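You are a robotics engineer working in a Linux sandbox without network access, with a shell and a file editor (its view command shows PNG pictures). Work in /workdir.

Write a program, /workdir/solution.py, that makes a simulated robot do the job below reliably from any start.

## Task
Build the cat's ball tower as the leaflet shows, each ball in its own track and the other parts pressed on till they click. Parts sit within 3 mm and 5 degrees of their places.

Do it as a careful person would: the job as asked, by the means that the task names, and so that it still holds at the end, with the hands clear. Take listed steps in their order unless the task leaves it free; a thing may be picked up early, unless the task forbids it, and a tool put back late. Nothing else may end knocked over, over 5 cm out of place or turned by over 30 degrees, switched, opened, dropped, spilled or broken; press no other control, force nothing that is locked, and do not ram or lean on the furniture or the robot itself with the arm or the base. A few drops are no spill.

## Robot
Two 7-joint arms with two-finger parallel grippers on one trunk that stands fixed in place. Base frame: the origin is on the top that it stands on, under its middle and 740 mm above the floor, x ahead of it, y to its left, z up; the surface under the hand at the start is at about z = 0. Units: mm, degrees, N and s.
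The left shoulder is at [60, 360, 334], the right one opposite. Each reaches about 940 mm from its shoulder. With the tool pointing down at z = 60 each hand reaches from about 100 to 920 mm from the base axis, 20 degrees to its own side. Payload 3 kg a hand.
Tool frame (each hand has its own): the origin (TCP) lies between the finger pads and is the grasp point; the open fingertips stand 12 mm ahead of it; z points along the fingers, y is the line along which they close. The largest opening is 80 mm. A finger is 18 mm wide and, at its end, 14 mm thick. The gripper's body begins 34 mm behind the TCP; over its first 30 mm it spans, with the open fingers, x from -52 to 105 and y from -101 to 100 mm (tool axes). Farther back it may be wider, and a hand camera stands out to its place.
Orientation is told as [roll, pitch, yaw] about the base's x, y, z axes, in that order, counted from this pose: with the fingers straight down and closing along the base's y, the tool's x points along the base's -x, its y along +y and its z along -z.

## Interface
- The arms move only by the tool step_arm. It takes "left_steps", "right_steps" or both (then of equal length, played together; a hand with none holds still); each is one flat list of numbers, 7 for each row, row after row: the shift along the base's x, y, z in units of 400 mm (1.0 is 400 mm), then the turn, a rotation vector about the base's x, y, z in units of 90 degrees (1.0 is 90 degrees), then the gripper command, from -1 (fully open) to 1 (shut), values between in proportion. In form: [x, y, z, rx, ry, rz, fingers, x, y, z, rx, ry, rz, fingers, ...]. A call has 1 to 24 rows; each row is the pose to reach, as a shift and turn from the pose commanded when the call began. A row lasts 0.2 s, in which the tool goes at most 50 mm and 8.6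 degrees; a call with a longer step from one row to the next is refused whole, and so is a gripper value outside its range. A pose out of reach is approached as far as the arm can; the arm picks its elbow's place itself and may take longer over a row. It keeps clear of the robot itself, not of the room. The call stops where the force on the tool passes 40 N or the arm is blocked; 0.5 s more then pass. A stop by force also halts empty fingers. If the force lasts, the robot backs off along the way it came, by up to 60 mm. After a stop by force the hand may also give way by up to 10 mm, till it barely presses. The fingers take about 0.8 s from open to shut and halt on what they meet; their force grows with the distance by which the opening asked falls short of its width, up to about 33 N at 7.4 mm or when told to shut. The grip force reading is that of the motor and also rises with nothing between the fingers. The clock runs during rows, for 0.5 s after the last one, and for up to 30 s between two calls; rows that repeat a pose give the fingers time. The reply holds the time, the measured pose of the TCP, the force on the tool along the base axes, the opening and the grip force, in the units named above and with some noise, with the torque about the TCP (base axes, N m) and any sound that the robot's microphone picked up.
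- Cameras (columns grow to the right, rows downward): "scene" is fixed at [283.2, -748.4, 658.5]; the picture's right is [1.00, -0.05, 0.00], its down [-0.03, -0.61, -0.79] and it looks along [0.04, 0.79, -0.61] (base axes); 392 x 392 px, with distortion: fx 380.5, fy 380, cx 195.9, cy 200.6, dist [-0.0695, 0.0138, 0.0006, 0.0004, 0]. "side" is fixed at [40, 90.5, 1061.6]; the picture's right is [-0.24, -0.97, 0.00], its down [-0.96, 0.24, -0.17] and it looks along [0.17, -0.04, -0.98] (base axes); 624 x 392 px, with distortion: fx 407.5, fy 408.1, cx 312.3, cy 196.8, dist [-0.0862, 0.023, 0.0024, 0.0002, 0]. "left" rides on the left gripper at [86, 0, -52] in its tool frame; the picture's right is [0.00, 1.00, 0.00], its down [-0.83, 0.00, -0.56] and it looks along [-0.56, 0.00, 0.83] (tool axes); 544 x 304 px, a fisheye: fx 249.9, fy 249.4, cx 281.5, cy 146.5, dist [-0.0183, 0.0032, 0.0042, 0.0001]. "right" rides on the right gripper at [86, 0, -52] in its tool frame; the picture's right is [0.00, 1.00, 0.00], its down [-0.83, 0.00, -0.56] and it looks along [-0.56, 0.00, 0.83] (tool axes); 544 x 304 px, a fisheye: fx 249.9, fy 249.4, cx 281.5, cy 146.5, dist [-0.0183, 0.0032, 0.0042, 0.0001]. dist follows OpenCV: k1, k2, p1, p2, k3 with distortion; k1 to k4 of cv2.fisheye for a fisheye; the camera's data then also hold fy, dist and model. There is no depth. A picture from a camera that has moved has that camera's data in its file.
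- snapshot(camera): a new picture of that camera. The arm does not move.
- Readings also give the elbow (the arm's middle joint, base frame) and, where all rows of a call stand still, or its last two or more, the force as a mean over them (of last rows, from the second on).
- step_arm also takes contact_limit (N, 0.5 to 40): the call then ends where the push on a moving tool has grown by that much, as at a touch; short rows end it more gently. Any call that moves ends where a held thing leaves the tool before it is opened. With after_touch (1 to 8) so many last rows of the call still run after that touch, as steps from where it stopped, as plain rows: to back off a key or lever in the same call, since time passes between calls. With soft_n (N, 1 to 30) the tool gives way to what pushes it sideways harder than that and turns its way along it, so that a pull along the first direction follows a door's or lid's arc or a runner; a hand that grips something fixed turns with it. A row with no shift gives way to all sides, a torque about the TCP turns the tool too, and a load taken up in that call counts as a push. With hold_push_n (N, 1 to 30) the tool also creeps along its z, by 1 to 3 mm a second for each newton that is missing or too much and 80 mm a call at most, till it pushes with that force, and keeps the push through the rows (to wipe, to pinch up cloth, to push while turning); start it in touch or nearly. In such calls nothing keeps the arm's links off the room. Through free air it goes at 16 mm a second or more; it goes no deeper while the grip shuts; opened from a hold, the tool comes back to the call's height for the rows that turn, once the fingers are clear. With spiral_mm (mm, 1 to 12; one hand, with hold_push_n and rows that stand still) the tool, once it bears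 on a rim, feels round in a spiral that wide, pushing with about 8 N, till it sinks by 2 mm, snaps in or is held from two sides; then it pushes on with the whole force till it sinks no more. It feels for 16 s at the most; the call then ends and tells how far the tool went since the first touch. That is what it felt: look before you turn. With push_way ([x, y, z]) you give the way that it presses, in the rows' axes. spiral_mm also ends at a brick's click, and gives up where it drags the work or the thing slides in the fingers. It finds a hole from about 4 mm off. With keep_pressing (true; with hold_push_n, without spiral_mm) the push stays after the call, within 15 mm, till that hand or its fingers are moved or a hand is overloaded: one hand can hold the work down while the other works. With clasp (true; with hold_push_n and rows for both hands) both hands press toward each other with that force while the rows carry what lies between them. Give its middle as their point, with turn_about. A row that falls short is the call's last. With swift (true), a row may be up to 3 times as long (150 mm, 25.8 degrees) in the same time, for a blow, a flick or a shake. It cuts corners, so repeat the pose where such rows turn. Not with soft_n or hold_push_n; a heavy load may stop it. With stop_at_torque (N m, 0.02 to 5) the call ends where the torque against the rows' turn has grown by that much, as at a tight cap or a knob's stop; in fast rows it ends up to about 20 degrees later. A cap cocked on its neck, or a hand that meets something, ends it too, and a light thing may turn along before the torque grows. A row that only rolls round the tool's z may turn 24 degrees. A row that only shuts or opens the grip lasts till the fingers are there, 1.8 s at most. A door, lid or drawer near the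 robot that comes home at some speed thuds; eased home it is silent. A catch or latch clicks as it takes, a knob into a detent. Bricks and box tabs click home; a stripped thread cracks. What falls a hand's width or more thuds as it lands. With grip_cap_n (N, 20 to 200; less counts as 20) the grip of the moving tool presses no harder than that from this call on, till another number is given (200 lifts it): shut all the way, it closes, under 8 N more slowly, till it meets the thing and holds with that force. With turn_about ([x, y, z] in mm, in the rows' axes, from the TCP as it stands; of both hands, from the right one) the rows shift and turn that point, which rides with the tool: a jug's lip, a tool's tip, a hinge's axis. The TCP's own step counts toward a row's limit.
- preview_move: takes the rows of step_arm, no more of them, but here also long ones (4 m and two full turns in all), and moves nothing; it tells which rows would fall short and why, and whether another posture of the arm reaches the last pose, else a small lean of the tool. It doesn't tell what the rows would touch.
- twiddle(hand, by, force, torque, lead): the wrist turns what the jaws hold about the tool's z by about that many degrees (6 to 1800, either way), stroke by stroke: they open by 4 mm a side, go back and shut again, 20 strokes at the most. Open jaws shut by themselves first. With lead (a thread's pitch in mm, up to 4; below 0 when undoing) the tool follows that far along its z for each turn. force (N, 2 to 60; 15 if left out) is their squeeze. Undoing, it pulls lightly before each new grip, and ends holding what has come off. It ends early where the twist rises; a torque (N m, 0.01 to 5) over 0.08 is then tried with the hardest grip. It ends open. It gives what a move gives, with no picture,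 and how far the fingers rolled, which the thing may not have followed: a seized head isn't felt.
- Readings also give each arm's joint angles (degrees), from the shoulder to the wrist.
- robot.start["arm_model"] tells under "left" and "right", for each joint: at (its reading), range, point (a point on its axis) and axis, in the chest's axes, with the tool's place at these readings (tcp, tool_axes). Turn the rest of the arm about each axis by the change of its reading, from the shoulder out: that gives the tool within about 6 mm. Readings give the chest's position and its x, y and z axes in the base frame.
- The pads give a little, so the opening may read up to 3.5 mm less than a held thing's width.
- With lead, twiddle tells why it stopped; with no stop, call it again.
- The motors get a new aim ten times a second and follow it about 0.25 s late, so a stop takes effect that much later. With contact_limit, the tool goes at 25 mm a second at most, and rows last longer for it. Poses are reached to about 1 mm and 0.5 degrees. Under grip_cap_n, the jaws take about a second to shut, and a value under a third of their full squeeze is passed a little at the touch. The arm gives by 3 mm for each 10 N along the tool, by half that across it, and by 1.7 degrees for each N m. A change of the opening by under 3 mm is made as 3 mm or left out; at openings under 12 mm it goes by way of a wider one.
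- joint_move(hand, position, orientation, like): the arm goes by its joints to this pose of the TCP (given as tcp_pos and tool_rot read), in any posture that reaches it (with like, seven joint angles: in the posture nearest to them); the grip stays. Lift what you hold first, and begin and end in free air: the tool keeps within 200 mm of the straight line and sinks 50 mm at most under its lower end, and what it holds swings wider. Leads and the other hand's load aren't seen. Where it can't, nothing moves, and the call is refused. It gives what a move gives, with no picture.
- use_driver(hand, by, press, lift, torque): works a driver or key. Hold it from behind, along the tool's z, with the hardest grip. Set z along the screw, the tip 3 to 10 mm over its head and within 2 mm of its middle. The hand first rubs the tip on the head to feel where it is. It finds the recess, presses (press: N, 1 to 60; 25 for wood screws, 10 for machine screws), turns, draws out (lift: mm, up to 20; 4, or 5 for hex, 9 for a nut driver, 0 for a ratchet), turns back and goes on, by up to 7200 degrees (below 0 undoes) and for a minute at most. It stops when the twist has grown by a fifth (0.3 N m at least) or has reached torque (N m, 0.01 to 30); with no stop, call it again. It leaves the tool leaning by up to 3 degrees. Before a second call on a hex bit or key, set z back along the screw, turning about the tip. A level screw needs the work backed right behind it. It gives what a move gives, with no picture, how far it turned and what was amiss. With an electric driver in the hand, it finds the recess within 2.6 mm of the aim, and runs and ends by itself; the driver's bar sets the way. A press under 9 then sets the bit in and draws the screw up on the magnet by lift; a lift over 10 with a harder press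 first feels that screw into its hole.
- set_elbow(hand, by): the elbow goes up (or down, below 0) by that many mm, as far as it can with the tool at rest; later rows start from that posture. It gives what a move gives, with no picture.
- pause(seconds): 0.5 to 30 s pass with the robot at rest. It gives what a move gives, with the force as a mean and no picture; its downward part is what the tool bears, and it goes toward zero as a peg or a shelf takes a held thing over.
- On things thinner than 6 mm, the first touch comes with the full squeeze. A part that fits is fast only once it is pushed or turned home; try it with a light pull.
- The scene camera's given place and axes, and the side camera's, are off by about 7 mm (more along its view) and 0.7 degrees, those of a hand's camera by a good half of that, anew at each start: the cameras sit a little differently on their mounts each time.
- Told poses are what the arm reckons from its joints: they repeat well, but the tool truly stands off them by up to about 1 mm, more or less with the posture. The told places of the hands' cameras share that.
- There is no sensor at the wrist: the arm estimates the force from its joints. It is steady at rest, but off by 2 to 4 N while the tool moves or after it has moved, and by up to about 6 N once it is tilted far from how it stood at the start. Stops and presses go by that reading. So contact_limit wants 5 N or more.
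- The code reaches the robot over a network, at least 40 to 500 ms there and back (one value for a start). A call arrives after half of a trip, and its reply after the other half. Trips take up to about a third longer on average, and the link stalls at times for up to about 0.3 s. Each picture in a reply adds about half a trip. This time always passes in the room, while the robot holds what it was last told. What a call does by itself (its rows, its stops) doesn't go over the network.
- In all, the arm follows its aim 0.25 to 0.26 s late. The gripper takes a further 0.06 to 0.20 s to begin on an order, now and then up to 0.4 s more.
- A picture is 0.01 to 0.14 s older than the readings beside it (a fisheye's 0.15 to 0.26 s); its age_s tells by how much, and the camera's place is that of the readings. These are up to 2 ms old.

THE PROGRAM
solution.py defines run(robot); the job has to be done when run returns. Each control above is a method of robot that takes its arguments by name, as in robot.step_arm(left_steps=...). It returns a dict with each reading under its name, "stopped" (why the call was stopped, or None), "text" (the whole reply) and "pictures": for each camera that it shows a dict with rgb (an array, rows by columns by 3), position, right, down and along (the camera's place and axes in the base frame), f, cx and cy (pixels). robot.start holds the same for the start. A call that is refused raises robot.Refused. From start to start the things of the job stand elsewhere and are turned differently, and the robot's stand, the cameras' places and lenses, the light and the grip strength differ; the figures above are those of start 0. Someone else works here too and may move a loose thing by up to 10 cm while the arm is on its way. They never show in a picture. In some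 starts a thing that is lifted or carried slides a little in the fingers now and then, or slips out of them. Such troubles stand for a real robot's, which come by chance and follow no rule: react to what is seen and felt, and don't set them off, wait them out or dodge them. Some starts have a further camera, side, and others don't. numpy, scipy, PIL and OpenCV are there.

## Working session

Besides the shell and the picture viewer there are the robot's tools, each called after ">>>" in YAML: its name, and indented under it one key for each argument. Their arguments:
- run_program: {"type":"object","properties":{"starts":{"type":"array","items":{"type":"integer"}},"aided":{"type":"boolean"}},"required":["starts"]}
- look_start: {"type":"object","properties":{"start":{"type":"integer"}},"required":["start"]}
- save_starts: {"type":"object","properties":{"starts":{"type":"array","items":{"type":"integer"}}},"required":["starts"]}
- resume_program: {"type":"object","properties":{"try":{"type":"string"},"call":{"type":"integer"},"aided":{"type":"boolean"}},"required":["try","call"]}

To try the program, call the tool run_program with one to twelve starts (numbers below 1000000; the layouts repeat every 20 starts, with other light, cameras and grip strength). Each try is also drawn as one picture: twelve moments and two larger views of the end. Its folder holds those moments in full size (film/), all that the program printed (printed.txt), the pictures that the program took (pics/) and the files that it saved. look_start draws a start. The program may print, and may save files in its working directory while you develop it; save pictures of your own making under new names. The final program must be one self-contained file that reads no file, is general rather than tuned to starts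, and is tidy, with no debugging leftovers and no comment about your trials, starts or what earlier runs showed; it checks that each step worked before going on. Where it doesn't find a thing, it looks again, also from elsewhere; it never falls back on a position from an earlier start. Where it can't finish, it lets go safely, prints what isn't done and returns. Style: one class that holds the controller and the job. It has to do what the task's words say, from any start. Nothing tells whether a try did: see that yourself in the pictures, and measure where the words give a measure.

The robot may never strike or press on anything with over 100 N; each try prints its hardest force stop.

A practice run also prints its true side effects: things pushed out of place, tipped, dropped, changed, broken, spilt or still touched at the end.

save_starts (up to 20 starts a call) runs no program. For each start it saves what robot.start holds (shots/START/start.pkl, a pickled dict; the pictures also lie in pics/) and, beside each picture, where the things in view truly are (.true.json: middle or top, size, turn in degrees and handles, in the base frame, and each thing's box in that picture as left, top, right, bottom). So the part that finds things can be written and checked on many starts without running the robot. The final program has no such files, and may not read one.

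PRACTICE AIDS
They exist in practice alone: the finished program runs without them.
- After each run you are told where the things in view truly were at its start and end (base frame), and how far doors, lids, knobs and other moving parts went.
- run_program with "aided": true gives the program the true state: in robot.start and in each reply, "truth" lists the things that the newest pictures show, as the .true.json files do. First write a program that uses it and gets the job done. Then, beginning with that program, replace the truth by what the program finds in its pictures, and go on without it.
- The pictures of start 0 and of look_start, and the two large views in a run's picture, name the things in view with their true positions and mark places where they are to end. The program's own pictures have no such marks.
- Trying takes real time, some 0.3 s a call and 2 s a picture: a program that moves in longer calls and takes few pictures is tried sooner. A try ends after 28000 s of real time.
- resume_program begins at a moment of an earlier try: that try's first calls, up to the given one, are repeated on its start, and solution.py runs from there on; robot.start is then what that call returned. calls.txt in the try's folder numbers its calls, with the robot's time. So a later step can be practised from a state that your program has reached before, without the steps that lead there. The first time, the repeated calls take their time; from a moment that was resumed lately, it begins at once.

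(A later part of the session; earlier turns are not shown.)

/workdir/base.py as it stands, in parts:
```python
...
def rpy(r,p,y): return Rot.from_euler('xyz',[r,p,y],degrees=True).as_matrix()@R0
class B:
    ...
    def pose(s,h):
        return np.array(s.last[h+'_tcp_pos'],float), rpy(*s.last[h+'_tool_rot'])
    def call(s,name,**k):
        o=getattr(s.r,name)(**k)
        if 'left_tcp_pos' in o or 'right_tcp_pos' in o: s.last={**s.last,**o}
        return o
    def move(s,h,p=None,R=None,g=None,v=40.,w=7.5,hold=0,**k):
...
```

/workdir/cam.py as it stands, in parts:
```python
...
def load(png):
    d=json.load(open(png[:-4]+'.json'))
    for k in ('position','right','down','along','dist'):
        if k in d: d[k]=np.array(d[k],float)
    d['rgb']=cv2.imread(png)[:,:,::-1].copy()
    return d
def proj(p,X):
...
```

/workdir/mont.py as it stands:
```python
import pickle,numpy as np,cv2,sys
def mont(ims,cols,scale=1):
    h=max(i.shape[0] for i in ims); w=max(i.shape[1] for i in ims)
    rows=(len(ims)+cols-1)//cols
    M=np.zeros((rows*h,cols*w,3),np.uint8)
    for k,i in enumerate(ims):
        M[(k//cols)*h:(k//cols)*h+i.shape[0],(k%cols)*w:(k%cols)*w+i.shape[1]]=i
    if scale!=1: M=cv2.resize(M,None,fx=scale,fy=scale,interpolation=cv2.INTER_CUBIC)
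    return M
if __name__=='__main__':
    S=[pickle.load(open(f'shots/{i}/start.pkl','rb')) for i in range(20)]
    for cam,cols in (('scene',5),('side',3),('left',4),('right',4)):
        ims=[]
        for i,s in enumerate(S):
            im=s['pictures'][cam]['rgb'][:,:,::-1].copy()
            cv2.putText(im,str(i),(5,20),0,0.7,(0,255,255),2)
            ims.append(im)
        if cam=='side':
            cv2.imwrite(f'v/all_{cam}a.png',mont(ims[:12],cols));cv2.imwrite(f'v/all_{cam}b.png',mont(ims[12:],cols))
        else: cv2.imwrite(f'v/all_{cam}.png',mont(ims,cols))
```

```bash
cd /workdir && cat > exp11.py <<'EOF'
import json
def run(robot):
    b=B(robot); T={}
    def note(o):
        for t in o.get('truth',[]):
            T[(t['name'],round(t['centre'][1]/30) if t['name']=='track ball' else 0)]=t
    def snap(h):
        b.move(h,hold=1)
        o=b.call('snapshot',camera=h); note(o)
        META.append(dict(hand=h,pos=b.last[h+'_tcp_pos'],rot=b.last[h+'_tool_rot'],w=b.last[h+'_grip_width'],other=[b.last[k] for k in (('right_tcp_pos','right_tool_rot') if h=='left' else ('left_tcp_pos','left_tool_rot'))]))
    META=[]
    note(robot.start)
    for h,s in (('left',1),('right',-1)):
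        p,_=b.pose(h); b.move(h,[p[0]-20,p[1],390],v=45)
    for h,s in (('left',1),('right',-1)):
        b.move(h,[400,300*s,380],rpy(0,34,0),v=45)
    snap('left'); snap('right')
    c=lambda n:np.array(T[(n,0)]['centre'],float)
    az=lambda p,s:np.degrees(np.arctan2(p[1]-360*s,p[0]-60))
    base=c('cat tower base')
    for h,s in (('left',1),('right',-1)):
        b.move(h,[380,450*s,380],rpy(0,34,0),v=45)
    for h,s in (('left',1),('right',-1)):
        b.move(h,[base[0],base[1],260],rpy(0,0,0),v=45)
        for yaw in (-80*s,60*s):
            b.move(h,[base[0],base[1],150],rpy(0,0,yaw),v=45,w=8); snap(h)
        b.move(h,[base[0],base[1],260],rpy(0,0,0),v=45,w=8)
        balls=sorted([t['centre'] for k,t in T.items() if k[0]=='track ball'],key=lambda c:c[1])
        L=[(balls[1],40,110),(c('middle ball track'),0,135)] if h=='left' else [(c('felt pompom'),10,110),(c('upper ball track'),0,135),(c('tower roof'),35,120),(c('spring stalk'),45,160)]
        for p,pitch,z in L:
            yaw=az(p,s) if pitch>20 else 0
            b.move(h,[p[0],p[1],230],rpy(0,pitch,yaw),v=45,w=8)
            b.move(h,[p[0],p[1],z],rpy(0,pitch,yaw),v=45); snap(h)
            b.move(h,[p[0],p[1],230],v=45)
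        b.move(h,[380,450*s,380],rpy(0,34,0),v=45)
    json.dump(dict(meta=META,truth=list(T.values())),open('meta.json','w'))
EOF
cat base.py exp11.py > solution.py
```

```text
(no output)
```

>>> run_program:
  starts: [0,2,3,5,6,9,11,12,13,16]
  aided: true

```text
start 0: the program ran to its end; ended at 88 s after 58 calls; force stops 0; side effects: none; picture: runs/018_start0/film.png
truly, at the start (base frame, mm): cat tower base middle [239.0, 24.0, 34.0], turned 101.0 degrees; track ball middle [193.0, 322.0, 22.0], turned -90.0 degrees; track ball middle [193.0, 247.0, 22.0], turned -90.0 degrees; track ball middle [193.0, 397.0, 22.0], turned -90.0 degrees; middle ball track middle [348.0, 332.0, 32.0], turned -90.0 degrees; upper ball track middle [377.0, -297.0, 32.0], turned -88.0 degrees; tower roof middle [226.0, -213.0, 22.0], turned -88.0 degrees; spring stalk middle [215.0, -347.0, 58.0], turned -88.0 degrees; felt pompom middle [409.0, -52.0, 17.0], turned 160.0 degrees; cat tower leaflet middle [586.0, 60.0, 133.0], turned -91.0 degrees; first cat tower tray middle [298.0, 312.0, 6.0], turned -90.0 degrees; blue t-shirt middle [299.0, 556.0, 39.0], its own corners (two of the hem, then the upper outer ends) [[303.0, 478.0, 7.0], [272.0, 561.0, 2.0], [398.0, 575.0, 1.0], [227.0, 499.0, 3.0]], the middle of its top edge [374.0, 616.0, 7.0], 15% lying open; second cat tower tray middle [308.0, -259.0, 9.0], turned -88.0 degrees
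truly, at the end (base frame, mm): cat tower base middle [239.0, 24.0, 34.0], turned 101.0 degrees; track ball middle [193.0, 322.0, 22.0], turned -90.0 degrees; track ball middle [193.0, 247.0, 22.0], turned -90.0 degrees; track ball middle [193.0, 397.0, 22.0], turned -90.0 degrees; middle ball track middle [348.0, 332.0, 32.0], turned -90.0 degrees; upper ball track middle [377.0, -297.0, 32.0], turned -88.0 degrees; tower roof middle [226.0, -213.0, 22.0], turned -88.0 degrees; spring stalk middle [215.0, -347.0, 58.0], turned -88.0 degrees; felt pompom middle [409.0, -52.0, 17.0], turned 160.0 degrees; blue t-shirt middle [299.0, 556.0, 39.0], its own corners (two of the hem, then the upper outer ends) [[303.0, 478.0, 7.0], [272.0, 561.0, 2.0], [398.0, 575.0, 1.0], [227.0, 499.0, 3.0]], the middle of its top edge [374.0, 616.0, 7.0], 15% lying open; first cat tower tray middle [298.0, 312.0, 6.0], turned -90.0 degrees; second cat tower tray middle [308.0, -259.0, 9.0], turned -88.0 degrees

start 2: the program ran to its end; ended at 86 s after 58 calls; force stops 0; side effects: none; picture: runs/018_start2/film.png
truly, at the start (base frame, mm): cat tower base middle [392.0, -75.0, 34.0], turned -172.0 degrees; track ball middle [287.0, 232.0, 22.0], turned -91.0 degrees; track ball middle [286.0, 157.0, 22.0], turned -91.0 degrees; track ball middle [288.0, 307.0, 22.0], turned -91.0 degrees; middle ball track middle [442.0, 239.0, 32.0], turned -91.0 degrees; upper ball track middle [466.0, -405.0, 32.0], turned -86.0 degrees; tower roof middle [312.0, -328.0, 22.0], turned -86.0 degrees; spring stalk middle [307.0, -461.0, 58.0], turned -86.0 degrees; felt pompom middle [518.0, -271.0, 21.0], turned 34.0 degrees; first cat tower tray middle [392.0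, 220.0, 6.0], turned -91.0 degrees; cat tower leaflet middle [688.0, -83.0, 133.0], turned -91.0 degrees; second cat tower tray middle [395.0, -370.0, 9.0], turned -86.0 degrees; blue t-shirt middle [399.0, 455.0, 39.0], its own corners (two of the hem, then the upper outer ends) [[403.0, 378.0, 7.0], [372.0, 461.0, 2.0], [499.0, 475.0, 1.0], [327.0, 399.0, 3.0]], the middle of its top edge [474.0, 516.0, 7.0], 15% lying open
truly, at the end (base frame, mm): cat tower base middle [392.0, -75.0, 34.0], turned -172.0 degrees; track ball middle [287.0, 232.0, 22.0], turned -91.0 degrees; track ball middle [286.0, 157.0, 22.0], turned -91.0 degrees; track ball middle [288.0, 307.0, 22.0], turned -91.0 degrees; middle ball track middle [442.0, 239.0, 32.0], turned -91.0 degrees; upper ball track middle [466.0, -405.0, 32.0], turned -86.0 degrees; tower roof middle [312.0, -328.0, 22.0], turned -86.0 degrees; spring stalk middle [307.0, -461.0, 58.0], turned -86.0 degrees; felt pompom middle [518.0, -271.0, 21.0], turned 34.0 degrees; blue t-shirt middle [399.0, 455.0, 39.0], its own corners (two of the hem, then the upper outer ends) [[403.0, 378.0, 7.0], [372.0, 461.0, 2.0], [499.0, 475.0, 1.0], [327.0, 399.0, 3.0]], the middle of its top edge [474.0, 516.0, 7.0], 15% lying open; second cat tower tray middle [395.0, -370.0, 9.0], turned -86.0 degrees; first cat tower tray middle [392.0, 220.0, 6.0], turned -91.0 degrees

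start 3: the program ran to its end; ended at 76 s after 58 calls; force stops 0; side effects: none; picture: runs/018_start3/film.png
truly, at the start (base frame, mm): cat tower base middle [353.0, -83.0, 34.0], turned 91.0 degrees; track ball middle [235.0, 211.0, 22.0], turned -85.0 degrees; track ball middle [242.0, 136.0, 22.0], turned -85.0 degrees; track ball middle [229.0, 286.0, 22.0], turned -85.0 degrees; middle ball track middle [389.0, 234.0, 32.0], turned -85.0 degrees; upper ball track middle [422.0, -445.0, 32.0], turned -84.0 degrees; tower roof middle [265.0, -373.0, 22.0], turned -84.0 degrees; spring stalk middle [264.0, -507.0, 58.0], turned -84.0 degrees; felt pompom middle [479.0, -304.0, 21.0], turned -104.0 degrees; cat tower leaflet middle [638.0, -49.0, 133.0], turned -90.0 degrees; second cat tower tray middle [350.0, -413.0, 9.0], turned -84.0 degrees; first cat tower tray middle [341.0, 210.0, 6.0], turned -85.0 degrees
truly, at the end (base frame, mm): cat tower base middle [353.0, -83.0, 34.0], turned 91.0 degrees; track ball middle [235.0, 211.0, 22.0], turned -85.0 degrees; track ball middle [242.0, 136.0, 22.0], turned -85.0 degrees; track ball middle [229.0, 286.0, 22.0], turned -85.0 degrees; middle ball track middle [389.0, 234.0, 32.0], turned -85.0 degrees; upper ball track middle [422.0, -445.0, 32.0], turned -84.0 degrees; tower roof middle [265.0, -373.0, 22.0], turned -84.0 degrees; spring stalk middle [264.0, -507.0, 58.0], turned -84.0 degrees; felt pompom middle [479.0, -304.0, 21.0], turned -104.0 degrees; blue t-shirt middle [349.0, 456.0, 39.0], its own corners (two of the hem, then the upper outer ends) [[353.0, 378.0, 7.0], [322.0, 461.0, 2.0], [448.0, 475.0, 1.0], [277.0, 399.0, 3.0]], the middle of its top edge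 [424.0, 516.0, 7.0], 15% lying open; second cat tower tray middle [350.0, -413.0, 9.0], turned -84.0 degrees; first cat tower tray middle [341.0, 210.0, 6.0], turned -85.0 degrees

start 5: the program ran to its end; ended at 91 s after 58 calls; force stops 0; side effects: none; picture: runs/018_start5/film.png
truly, at the start (base frame, mm): cat tower base middle [272.0, -30.0, 34.0], turned -87.0 degrees; track ball middle [189.0, 262.0, 22.0], turned -91.0 degrees; track ball middle [188.0, 187.0, 22.0], turned -91.0 degrees; track ball middle [190.0, 337.0, 22.0], turned -91.0 degrees; middle ball track middle [344.0, 270.0, 32.0], turned -91.0 degrees; upper ball track middle [368.0, -365.0, 32.0], turned -85.0 degrees; tower roof middle [212.0, -291.0, 22.0], turned -85.0 degrees; spring stalk middle [210.0, -425.0, 58.0], turned -85.0 degrees; felt pompom middle [272.0, -181.0, 17.0], turned 1.0 degrees; cat tower leaflet middle [587.0, -8.0, 133.0], turned -89.0 degrees; first cat tower tray middle [294.0, 250.0, 6.0], turned -91.0 degrees; second cat tower tray middle [296.0, -332.0, 9.0], turned -85.0 degrees
truly, at the end (base frame, mm): cat tower base middle [272.0, -30.0, 34.0], turned -87.0 degrees; track ball middle [189.0, 262.0, 22.0], turned -91.0 degrees; track ball middle [188.0, 187.0, 22.0], turned -91.0 degrees; track ball middle [190.0, 337.0, 22.0], turned -91.0 degrees; middle ball track middle [344.0, 270.0, 32.0], turned -91.0 degrees; upper ball track middle [368.0, -365.0, 32.0], turned -85.0 degrees; tower roof middle [212.0, -291.0, 22.0], turned -85.0 degrees; spring stalk middle [210.0, -425.0, 58.0], turned -85.0 degrees; felt pompom middle [272.0, -181.0, 17.0], turned 1.0 degrees; blue t-shirt middle [299.0, 505.0, 39.0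], its own corners (two of the hem, then the upper outer ends) [[303.0, 428.0, 7.0], [272.0, 511.0, 2.0], [399.0, 525.0, 1.0], [227.0, 449.0, 3.0]], the middle of its top edge [374.0, 566.0, 7.0], 15% lying open; second cat tower tray middle [296.0, -332.0, 9.0], turned -85.0 degrees; first cat tower tray middle [294.0, 250.0, 6.0], turned -91.0 degrees

start 6: the program ran to its end; ended at 80 s after 58 calls; force stops 0; side effects: none; picture: runs/018_start6/film.png
truly, at the start (base frame, mm): cat tower base middle [268.0, -45.0, 34.0], turned 160.0 degrees; track ball middle [245.0, 278.0, 22.0], turned -95.0 degrees; track ball middle [238.0, 203.0, 22.0], turned -95.0 degrees; track ball middle [252.0, 353.0, 22.0], turned -95.0 degrees; middle ball track middle [400.0, 274.0, 32.0], turned -95.0 degrees; upper ball track middle [418.0, -375.0, 32.0], turned -90.0 degrees; tower roof middle [270.0, -287.0, 22.0], turned -90.0 degrees; spring stalk middle [255.0, -420.0, 58.0], turned -90.0 degrees; felt pompom middle [421.0, -233.0, 21.0], turned -81.0 degrees; cat tower leaflet middle [635.0, -40.0, 133.0], turned -90.0 degrees; second cat tower tray middle [350.0, -335.0, 9.0], turned -90.0 degrees; first cat tower tray middle [349.0, 258.0, 6.0], turned -95.0 degrees
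truly, at the end (base frame, mm): cat tower base middle [268.0, -45.0, 34.0], turned 160.0 degrees; track ball middle [245.0, 278.0, 22.0], turned -95.0 degrees; track ball middle [238.0, 203.0, 22.0], turned -95.0 degrees; track ball middle [252.0, 353.0, 22.0], turned -95.0 degrees; middle ball track middle [400.0, 274.0, 32.0], turned -95.0 degrees; upper ball track middle [418.0, -375.0, 32.0], turned -90.0 degrees; tower roof middle [270.0, -287.0, 22.0], turned -90.0 degrees; spring stalk middle [255.0, -420.0, 58.0], turned -90.0 degrees; felt pompom middle [421.0, -233.0, 21.0], turned -81.0 degrees; blue t-shirt middle [349.0, 505.0, 39.0], its own corners (two of the hem, then the upper outer ends) [[353.0, 428.0, 7.0], [322.0, 511.0, 2.0], [449.0, 525.0, 1.0], [277.0, 449.0, 3.0]], the middle of its top edge [424.0, 566.0, 7.0], 15% lying open; second cat tower tray middle [350.0, -335.0, 9.0], turned -90.0 degrees; first cat tower tray middle [349.0, 258.0, 6.0], turned -95.0 degrees

start 9: the program ran to its end; ended at 94 s after 58 calls; force stops 0; side effects: none; picture: runs/018_start9/film.png
truly, at the start (base frame, mm): cat tower base middle [326.0, 21.0, 34.0], turned 89.0 degrees; track ball middle [289.0, 305.0, 22.0], turned -87.0 degrees; track ball middle [293.0, 230.0, 22.0], turned -87.0 degrees; track ball middle [285.0, 380.0, 22.0], turned -87.0 degrees; middle ball track middle [443.0, 323.0, 32.0], turned -87.0 degrees; upper ball track middle [440.0, -361.0, 32.0], turned -85.0 degrees; tower roof middle [285.0, -286.0, 22.0], turned -85.0 degrees; spring stalk middle [282.0, -420.0, 58.0], turned -85.0 degrees; felt pompom middle [488.0, -87.0, 17.0], turned 102.0 degrees; cat tower leaflet middle [665.0, -86.0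, 133.0], turned -87.0 degrees; first cat tower tray middle [394.0, 301.0, 6.0], turned -87.0 degrees; second cat tower tray middle [369.0, -327.0, 9.0], turned -85.0 degrees
truly, at the end (base frame, mm): cat tower base middle [326.0, 21.0, 34.0], turned 89.0 degrees; track ball middle [289.0, 305.0, 22.0], turned -87.0 degrees; track ball middle [293.0, 230.0, 22.0], turned -87.0 degrees; track ball middle [285.0, 380.0, 22.0], turned -87.0 degrees; middle ball track middle [443.0, 323.0, 32.0], turned -87.0 degrees; upper ball track middle [440.0, -361.0, 32.0], turned -85.0 degrees; tower roof middle [285.0, -286.0, 22.0], turned -85.0 degrees; spring stalk middle [282.0, -420.0, 58.0], turned -85.0 degrees; felt pompom middle [488.0, -87.0, 17.0], turned 102.0 degrees; blue t-shirt middle [399.0, 556.0, 39.0], its own corners (two of the hem, then the upper outer ends) [[403.0, 478.0, 7.0], [372.0, 561.0, 2.0], [498.0, 575.0, 1.0], [327.0, 499.0, 3.0]], the middle of its top edge [474.0, 616.0, 7.0], 15% lying open; second cat tower tray middle [369.0, -327.0, 9.0], turned -85.0 degrees; first cat tower tray middle [394.0, 301.0, 6.0], turned -87.0 degrees

start 11: the program ran to its end; ended at 78 s after 58 calls; force stops 0; side effects: none; picture: runs/018_start11/film.png
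truly, at the start (base frame, mm): cat tower base middle [345.0, 14.0, 34.0], turned 91.0 degrees; track ball middle [228.0, 304.0, 22.0], turned -86.0 degrees; track ball middle [234.0, 229.0, 22.0], turned -86.0 degrees; track ball middle [223.0, 379.0, 22.0], turned -86.0 degrees; middle ball track middle [382.0, 325.0, 32.0], turned -86.0 degrees; upper ball track middle [408.0, -332.0, 32.0], turned -92.0 degrees; tower roof middle [262.0, -239.0, 22.0], turned -92.0 degrees; spring stalk middle [243.0, -372.0, 58.0], turned -92.0 degrees; felt pompom middle [379.0, -209.0, 21.0], turned -73.0 degrees; cat tower leaflet middle [635.0, -73.0, 133.0], turned -91.0 degrees; first cat tower tray middle [334.0, 302.0, 6.0], turned -86.0 degrees; blue t-shirt middle [349.0, 555.0, 39.0], its own corners (two of the hem, then the upper outer ends) [[353.0, 478.0, 7.0], [322.0, 561.0, 2.0], [449.0, 575.0, 1.0], [277.0, 499.0, 3.0]], the middle of its top edge [424.0, 616.0, 7.0], 15% lying open; second cat tower tray middle [341.0, -290.0, 9.0], turned -92.0 degrees
truly, at the end (base frame, mm): cat tower base middle [345.0, 14.0, 34.0], turned 91.0 degrees; track ball middle [228.0, 304.0, 22.0], turned -86.0 degrees; track ball middle [234.0, 229.0, 22.0], turned -86.0 degrees; track ball middle [223.0, 379.0, 22.0], turned -86.0 degrees; middle ball track middle [382.0, 325.0, 32.0], turned -86.0 degrees; upper ball track middle [408.0, -332.0, 32.0], turned -92.0 degrees; tower roof middle [262.0, -239.0, 22.0], turned -92.0 degrees; spring stalk middle [243.0, -372.0, 58.0], turned -92.0 degrees; felt pompom middle [379.0, -209.0, 21.0], turned -73.0 degrees; blue t-shirt middle [349.0, 555.0, 39.0], its own corners (two of the hem, then the upper outer ends)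 [[353.0, 478.0, 7.0], [322.0, 561.0, 2.0], [449.0, 575.0, 1.0], [277.0, 499.0, 3.0]], the middle of its top edge [424.0, 616.0, 7.0], 15% lying open; first cat tower tray middle [334.0, 302.0, 6.0], turned -86.0 degrees; second cat tower tray middle [341.0, -290.0, 9.0], turned -92.0 degrees

start 12: the program ran to its end; ended at 101 s after 58 calls; force stops 0; side effects: none; picture: runs/018_start12/film.png
truly, at the start (base frame, mm): cat tower base middle [252.0, -35.0, 34.0], turned -165.0 degrees; track ball middle [206.0, 272.0, 22.0], turned -91.0 degrees; track ball middle [204.0, 197.0, 22.0], turned -91.0 degrees; track ball middle [207.0, 347.0, 22.0], turned -91.0 degrees; middle ball track middle [361.0, 279.0, 32.0], turned -91.0 degrees; upper ball track middle [366.0, -363.0, 32.0], turned -90.0 degrees; tower roof middle [218.0, -274.0, 22.0], turned -90.0 degrees; spring stalk middle [203.0, -407.0, 58.0], turned -90.0 degrees; felt pompom middle [363.0, -228.0, 21.0], turned 117.0 degrees; cat tower leaflet middle [595.0, -60.0, 133.0], turned -90.0 degrees; second cat tower tray middle [298.0, -322.0, 9.0], turned -90.0 degrees; first cat tower tray middle [311.0, 260.0, 6.0], turned -91.0 degrees
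truly, at the end (base frame, mm): cat tower base middle [252.0, -35.0, 34.0], turned -165.0 degrees; track ball middle [206.0, 272.0, 22.0], turned -91.0 degrees; track ball middle [204.0, 197.0, 22.0], turned -91.0 degrees; track ball middle [207.0, 347.0, 22.0], turned -91.0 degrees; middle ball track middle [361.0, 279.0, 32.0], turned -91.0 degrees; upper ball track middle [366.0, -363.0, 32.0], turned -90.0 degrees; tower roof middle [218.0, -274.0, 22.0], turned -90.0 degrees; spring stalk middle [203.0, -407.0, 58.0], turned -90.0 degrees; felt pompom middle [363.0, -228.0, 21.0], turned 117.0 degrees; blue t-shirt middle [299.0, 505.0, 39.0], its own corners (two of the hem, then the upper outer ends) [[303.0, 428.0, 7.0], [272.0, 511.0, 2.0], [399.0, 525.0, 1.0], [227.0, 449.0, 3.0]], the middle of its top edge [374.0, 566.0, 7.0], 15% lying open; second cat tower tray middle [298.0, -322.0, 9.0], turned -90.0 degrees; first cat tower tray middle [311.0, 260.0, 6.0], turned -91.0 degrees

start 13: the program ran to its end; ended at 78 s after 58 calls; force stops 0; side effects: none; picture: runs/018_start13/film.png
truly, at the start (base frame, mm): cat tower base middle [315.0, -35.0, 34.0], turned -72.0 degrees; track ball middle [289.0, 268.0, 22.0], turned -88.0 degrees; track ball middle [291.0, 193.0, 22.0], turned -88.0 degrees; track ball middle [287.0, 343.0, 22.0], turned -88.0 degrees; middle ball track middle [444.0, 282.0, 32.0], turned -88.0 degrees; upper ball track middle [453.0, -421.0, 32.0], turned -97.0 degrees; tower roof middle [317.0, -315.0, 22.0], turned -97.0 degrees; spring stalk middle [286.0, -446.0, 58.0], turned -97.0 degrees; felt pompom middle [498.0, 76.0, 17.0], turned 108.0 degrees; cat tower leaflet middle [692.0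, -37.0, 133.0], turned -90.0 degrees; first cat tower tray middle [394.0, 261.0, 6.0], turned -88.0 degrees; blue t-shirt middle [399.0, 505.0, 39.0], its own corners (two of the hem, then the upper outer ends) [[403.0, 428.0, 7.0], [372.0, 511.0, 2.0], [499.0, 525.0, 1.0], [327.0, 449.0, 3.0]], the middle of its top edge [474.0, 566.0, 7.0], 15% lying open; second cat tower tray middle [390.0, -373.0, 9.0], turned -97.0 degrees
truly, at the end (base frame, mm): cat tower base middle [315.0, -35.0, 34.0], turned -72.0 degrees; track ball middle [289.0, 268.0, 22.0], turned -88.0 degrees; track ball middle [291.0, 193.0, 22.0], turned -88.0 degrees; track ball middle [287.0, 343.0, 22.0], turned -88.0 degrees; middle ball track middle [444.0, 282.0, 32.0], turned -88.0 degrees; upper ball track middle [453.0, -421.0, 32.0], turned -97.0 degrees; tower roof middle [317.0, -315.0, 22.0], turned -97.0 degrees; spring stalk middle [286.0, -446.0, 58.0], turned -97.0 degrees; felt pompom middle [498.0, 76.0, 17.0], turned 108.0 degrees; blue t-shirt middle [399.0, 505.0, 39.0], its own corners (two of the hem, then the upper outer ends) [[403.0, 428.0, 7.0], [372.0, 511.0, 2.0], [499.0, 525.0, 1.0], [327.0, 449.0, 3.0]], the middle of its top edge [474.0, 566.0, 7.0], 15% lying open; second cat tower tray middle [390.0, -373.0, 9.0], turned -97.0 degrees; first cat tower tray middle [394.0, 261.0, 6.0], turned -88.0 degrees

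start 16: the program ran to its end; ended at 91 s after 58 calls; force stops 0; side effects: none; picture: runs/018_start16/film.png
truly, at the start (base frame, mm): cat tower base middle [365.0, -30.0, 34.0], turned -92.0 degrees; track ball middle [279.0, 270.0, 22.0], turned -90.0 degrees; track ball middle [280.0, 195.0, 22.0], turned -90.0 degrees; track ball middle [279.0, 345.0, 22.0], turned -90.0 degrees; middle ball track middle [434.0, 281.0, 32.0], turned -90.0 degrees; upper ball track middle [461.0, -400.0, 32.0], turned -85.0 degrees; tower roof middle [306.0, -326.0, 22.0], turned -85.0 degrees; spring stalk middle [303.0, -460.0, 58.0], turned -85.0 degrees; felt pompom middle [519.0, -37.0, 17.0], turned -99.0 degrees; first cat tower tray middle [384.0, 261.0, 6.0], turned -90.0 degrees; cat tower leaflet middle [672.0, 32.0, 133.0], turned -94.0 degrees; blue t-shirt middle [399.0, 506.0, 39.0], its own corners (two of the hem, then the upper outer ends) [[403.0, 428.0, 7.0], [372.0, 511.0, 2.0], [498.0, 525.0, 1.0], [327.0, 449.0, 3.0]], the middle of its top edge [474.0, 566.0, 7.0], 15% lying open; second cat tower tray middle [390.0, -366.0, 9.0], turned -85.0 degrees
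truly, at the end (base frame, mm): cat tower base middle [365.0, -30.0, 34.0], turned -92.0 degrees; track ball middle [279.0, 270.0, 22.0], turned -90.0 degrees; track ball middle [280.0, 195.0, 22.0], turned -90.0 degrees; track ball middle [279.0, 345.0, 22.0], turned -90.0 degrees; middle ball track middle [434.0, 281.0, 32.0], turned -90.0 degrees; upper ball track middle [461.0, -400.0, 32.0], turned -85.0 degrees; tower roof middle [306.0, -326.0, 22.0], turned -85.0 degrees; spring stalk middle [303.0, -460.0, 58.0], turned -85.0 degrees; felt pompom middle [519.0, -37.0, 17.0], turned -99.0 degrees; blue t-shirt middle [399.0, 506.0, 39.0], its own corners (two of the hem, then the upper outer ends) [[403.0, 428.0, 7.0], [372.0, 511.0, 2.0], [498.0, 525.0, 1.0], [327.0, 449.0, 3.0]], the middle of its top edge [474.0, 566.0, 7.0], 15% lying open; second cat tower tray middle [390.0, -366.0, 9.0], turned -85.0 degrees; first cat tower tray middle [384.0, 261.0, 6.0], turned -90.0 degrees
```

```bash
cd /workdir && cat > data.py <<'EOF'
from cam import *
from mont import mont
NM={'cat tower base':'base','middle ball track':'orange','upper ball track':'green','tower roof':'roof','spring stalk':'stalk','felt pompom':'pompom','cat tower leaflet':'leaflet','blue t-shirt':'shirt'}
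HALF=dict(base=34,orange=28,green=28,roof=18,stalk=52,pompom=17,red=16,yellow=16,blue=16,leaflet=133,shirt=39)
def tru(L):
    T={NM[t['name']]:np.array(t['centre'],float) for t in L if t['name'] in NM}
    balls=sorted([t['centre'] for t in L if t['name']=='track ball'],key=lambda c:c[1])
    for n,b in zip(('yellow','red','blue'),balls): T[n]=np.array(b,float)
    return {k:v-[0,0,HALF[k]] for k,v in T.items()}
def run018(s):
    d=f'runs/018_start{s}'; m=json.load(open(d+'/meta.json'))
    fs=[f for f in sorted(glob.glob(d+'/pics/*.png')) if '/000_' not in f]
    P=[load(f) for f in fs]
    for p,x in zip(P,m['meta']): p['meta']=x
    return P,tru(m['truth'])
S18=[0,2,3,5,6,9,11,12,13,16]
EOF
python3 -c "
from data import *
ims=[]
for s in (6,12,13):
    P,T=run018(s); ims+=[cv2.rotate(P[i]['rgb'][:,:,::-1],cv2.ROTATE_180) for i in (0,1,2,4,7,8,10,11)]
cv2.imwrite('v/a.png',mont(ims,4,0.7))
"
```

```text
(no output)
```

View /workdir/v/a.png

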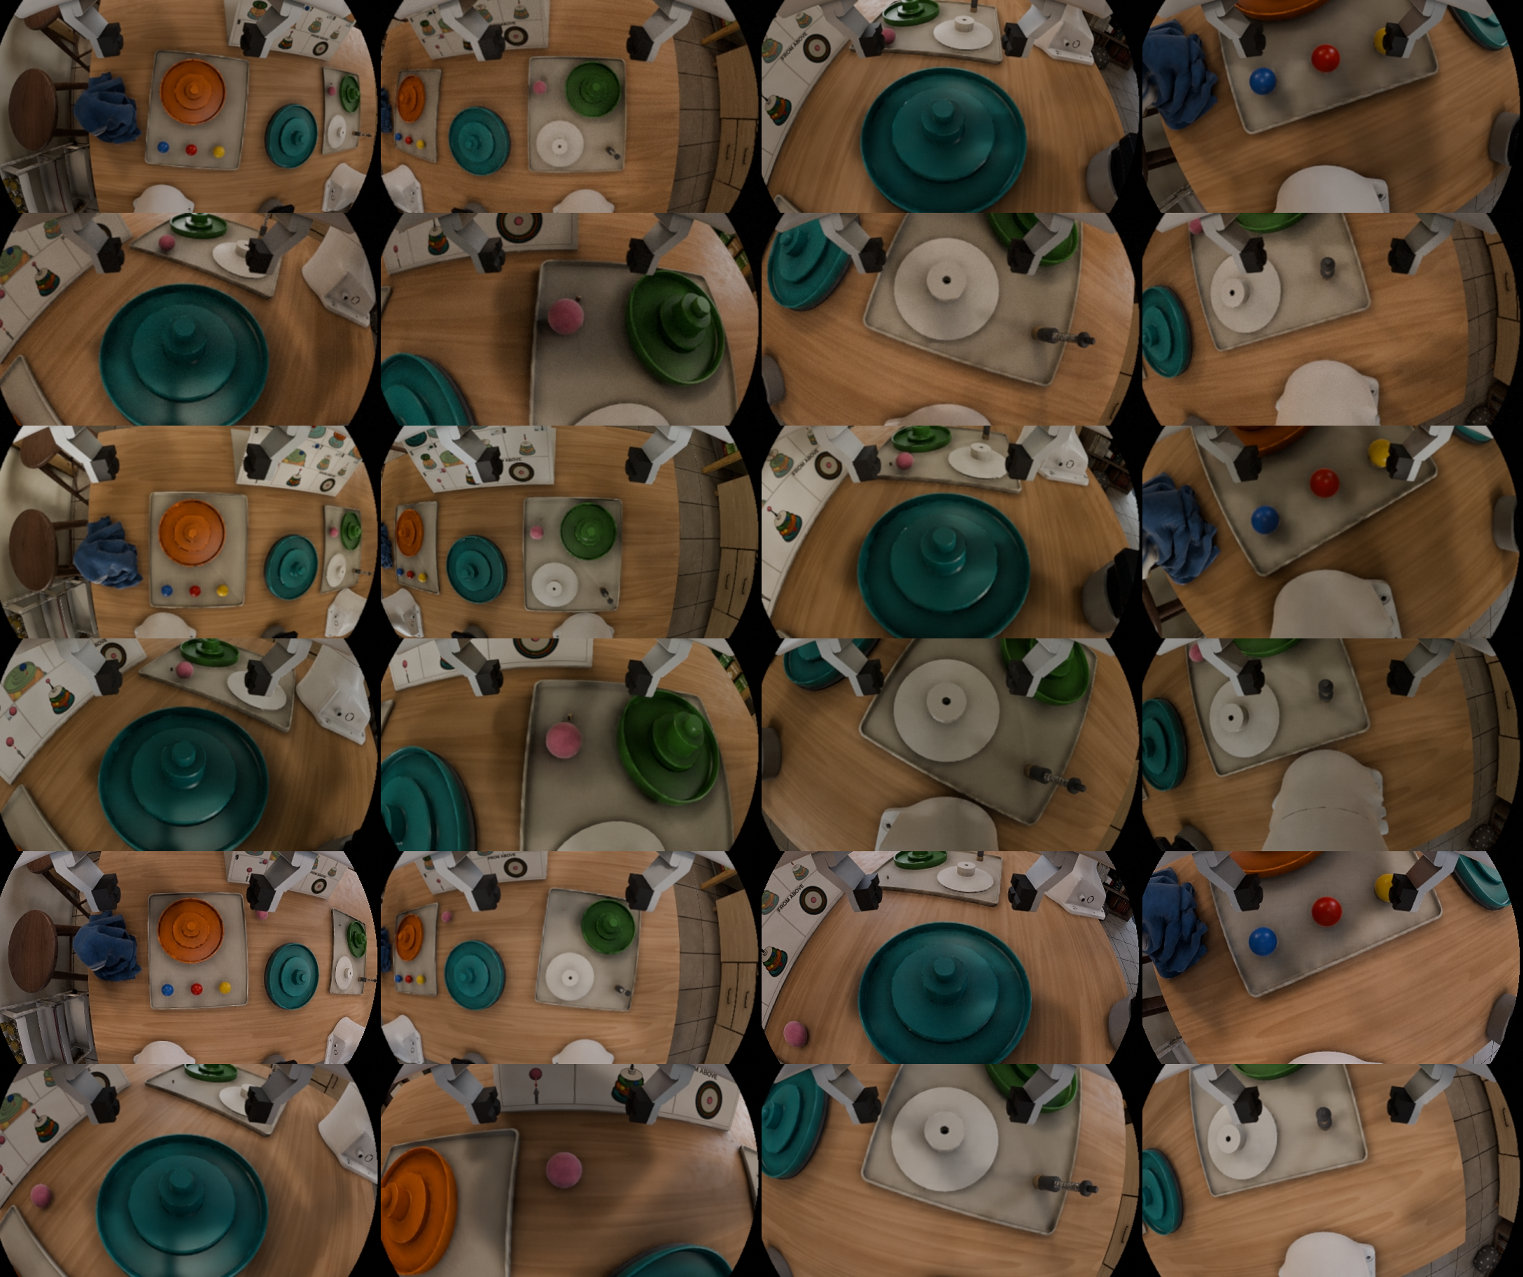

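```bash
cd /workdir && cat > col.py <<'EOF'
from data import *
import matplotlib; matplotlib.use('Agg'); import matplotlib.pyplot as plt
def samp(p,X):
    uv=proj(p,X); ok=(uv[:,0]>2)&(uv[:,0]<540)&(uv[:,1]>70)&(uv[:,1]<301)
    im=cv2.GaussianBlur(p['rgb'].astype(np.float32),(0,0),0.8); uv=uv[ok].round().astype(int)
    return im[uv[:,1],uv[:,0]]
rng=np.random.default_rng(0)
def disc(c,r,z,n=60,r0=0):
    a=rng.uniform(0,6.28,n); q=np.sqrt(rng.uniform((r0/r)**2,1,n))*r
    return np.c_[c[0]+q*np.cos(a),c[1]+q*np.sin(a),np.full(n,c[2]+z)]
fig,ax=plt.subplots(1,2,figsize=(15,7))
C=dict(base='c',orange='orange',green='g',roof='lightgray',stalk='k',pompom='m',red='r',yellow='y',blue='b',wood='brown',tray='tan',shirt='navy')
for s in S18:
    P,T=run018(s)
    for hand,idx in (('left',dict(base=(0,2,3),orange=(0,5),red=(0,4),yellow=(0,),blue=(0,4),shirt=(0,),wood=(0,2,4),tray=(0,))),('right',dict(base=(1,6,7),green=(1,9),roof=(1,10),stalk=(1,10,11),pompom=(1,8),wood=(1,6),tray=(1,10)))):
        p=P[0 if hand=='left' else 1]
        wood=np.median(samp(p,disc(T['base'],135,0,200,112)),0)
        g=wood.mean()/wood*np.array([1.35,0.97,0.68])
        if hand=='right': print(s,wood.round(),(wood/wood.mean()).round(2))
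        for n,ii in idx.items():
            for i in ii:
                if n=='wood': X=disc(T['base'],128,0,40,120)
                elif n=='tray': X=disc((T['orange']+T['red'])/2+[-25,0,0],8,0,20) if hand=='left' else disc((T['roof']+T['stalk'])/2+[20,-20,0],10,0,20)
                elif n not in T: continue
                else: X=disc(T[n],*dict(base=(97,28),orange=(81,18),green=(69,18),roof=(57,8,60,24),stalk=(4,28,10),pompom=(12,17,30),red=(10,16,30),yellow=(10,16,30),blue=(10,16,30),shirt=(50,40))[n])
                c=samp(P[i],X)
                for k,cc in enumerate((c,c*g)):
                    S=cc.sum(1)+10
                    ax[k].plot((cc[:,0]-cc[:,1])/S,(cc[:,2]-cc[:,1])/S,'.',ms=2,color=C[n])
for a in ax: a.grid(); a.set_xlabel('R-G'); a.set_ylabel('B-G')
plt.tight_layout(); plt.savefig('v/a.png',dpi=85)
EOF
python3 col.py
```

```text
Traceback (most recent call last):
  File "/workdir/col.py", line 2, in <module>
    import matplotlib; matplotlib.use('Agg'); import matplotlib.pyplot as plt
    ^^^^^^^^^^^^^^^^^
ModuleNotFoundError: No module named 'matplotlib'
```

View /workdir/v/a.png

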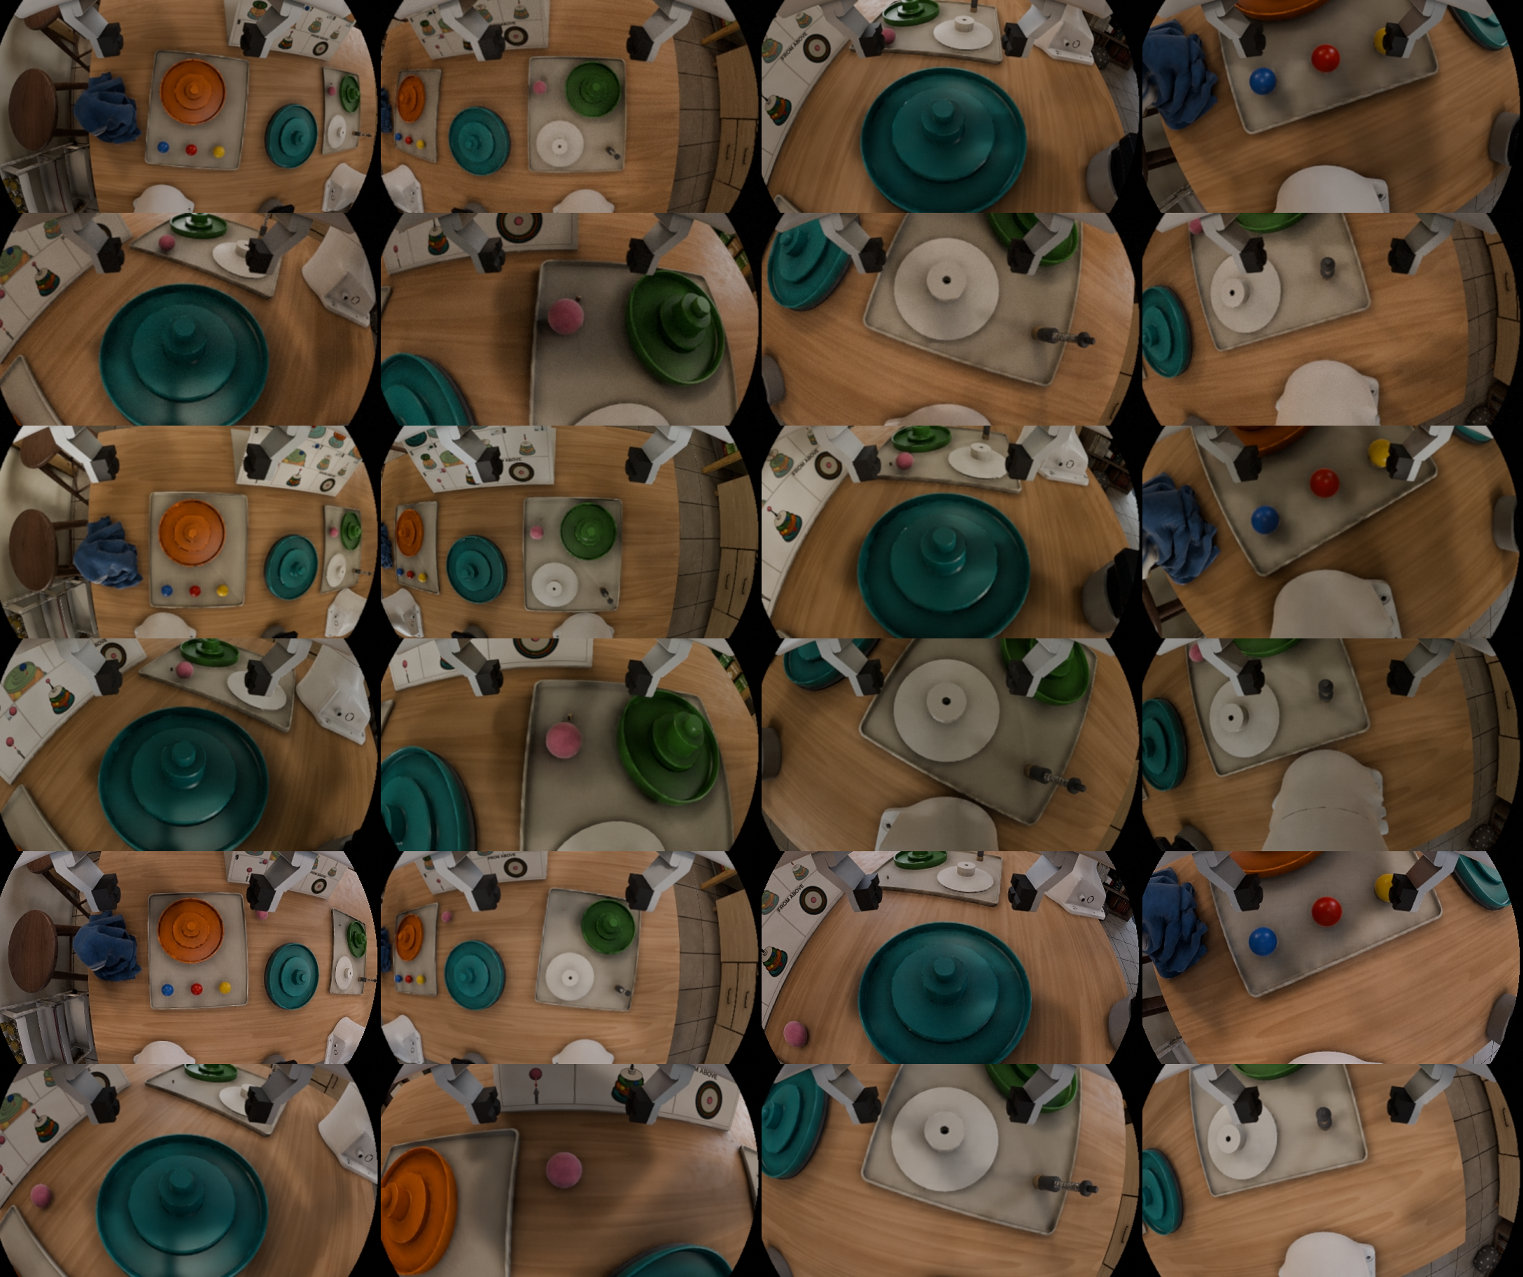

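```bash
cd /workdir && python3 - <<'EOF'
s=open('col.py').read()
s=s.replace("import matplotlib; matplotlib.use('Agg'); import matplotlib.pyplot as plt\n","")
s=s.replace("fig,ax=plt.subplots(1,2,figsize=(15,7))","""ax=[np.full((600,600,3),255,np.uint8) for _ in range(2)]
f=lambda x,y:(int((x+0.6)*400),int((0.6-y)*500))
for a in ax:
    for v in np.arange(-0.6,0.9,0.1):
        cv2.line(a,f(v,-1),f(v,1),(225,225,225)); cv2.line(a,f(-1,v),f(1,v),(225,225,225))
        cv2.putText(a,'%.1f'%v,(f(v,0)[0]-10,595),0,0.35,(0,0,0)); cv2.putText(a,'%.1f'%v,(0,f(0,v)[1]),0,0.35,(0,0,0))""")
s=s.replace("C=dict(base='c',orange='orange',green='g',roof='lightgray',stalk='k',pompom='m',red='r',yellow='y',blue='b',wood='brown',tray='tan',shirt='navy')","C=dict(base=(200,200,0),orange=(0,140,255),green=(0,160,0),roof=(170,170,170),stalk=(0,0,0),pompom=(255,0,255),red=(0,0,255),yellow=(0,220,220),blue=(255,0,0),wood=(20,60,130),tray=(100,220,140),shirt=(110,0,0))")
s=s.replace("ax[k].plot((cc[:,0]-cc[:,1])/S,(cc[:,2]-cc[:,1])/S,'.',ms=2,color=C[n])","[cv2.circle(ax[k],f(x,y),1,C[n],-1) for x,y in zip((cc[:,0]-cc[:,1])/S,(cc[:,2]-cc[:,1])/S)]")
s=s[:s.index("for a in ax: a.grid()")]+"cv2.imwrite('v/c.png',np.hstack(ax))\n"
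open('col.py','w').write(s)
EOF
python3 col.py
```

```text
0 [168. 128.  98.] [1.27 0.98 0.75]
2 [149. 113.  84.] [1.29 0.98 0.73]
3 [108.  73.  42.] [1.45 0.99 0.57]
5 [127.  91.  67.] [1.34 0.96 0.71]
6 [104.  70.  42.] [1.44 0.97 0.59]
9 [149. 102.  65.] [1.41 0.97 0.62]
11 [112.  84.  56.] [1.34 1.   0.66]
12 [91. 66. 39.] [1.4  1.01 0.59]
13 [113.  80.  55.] [1.36 0.97 0.67]
16 [164. 119.  82.] [1.35 0.98 0.67]
```

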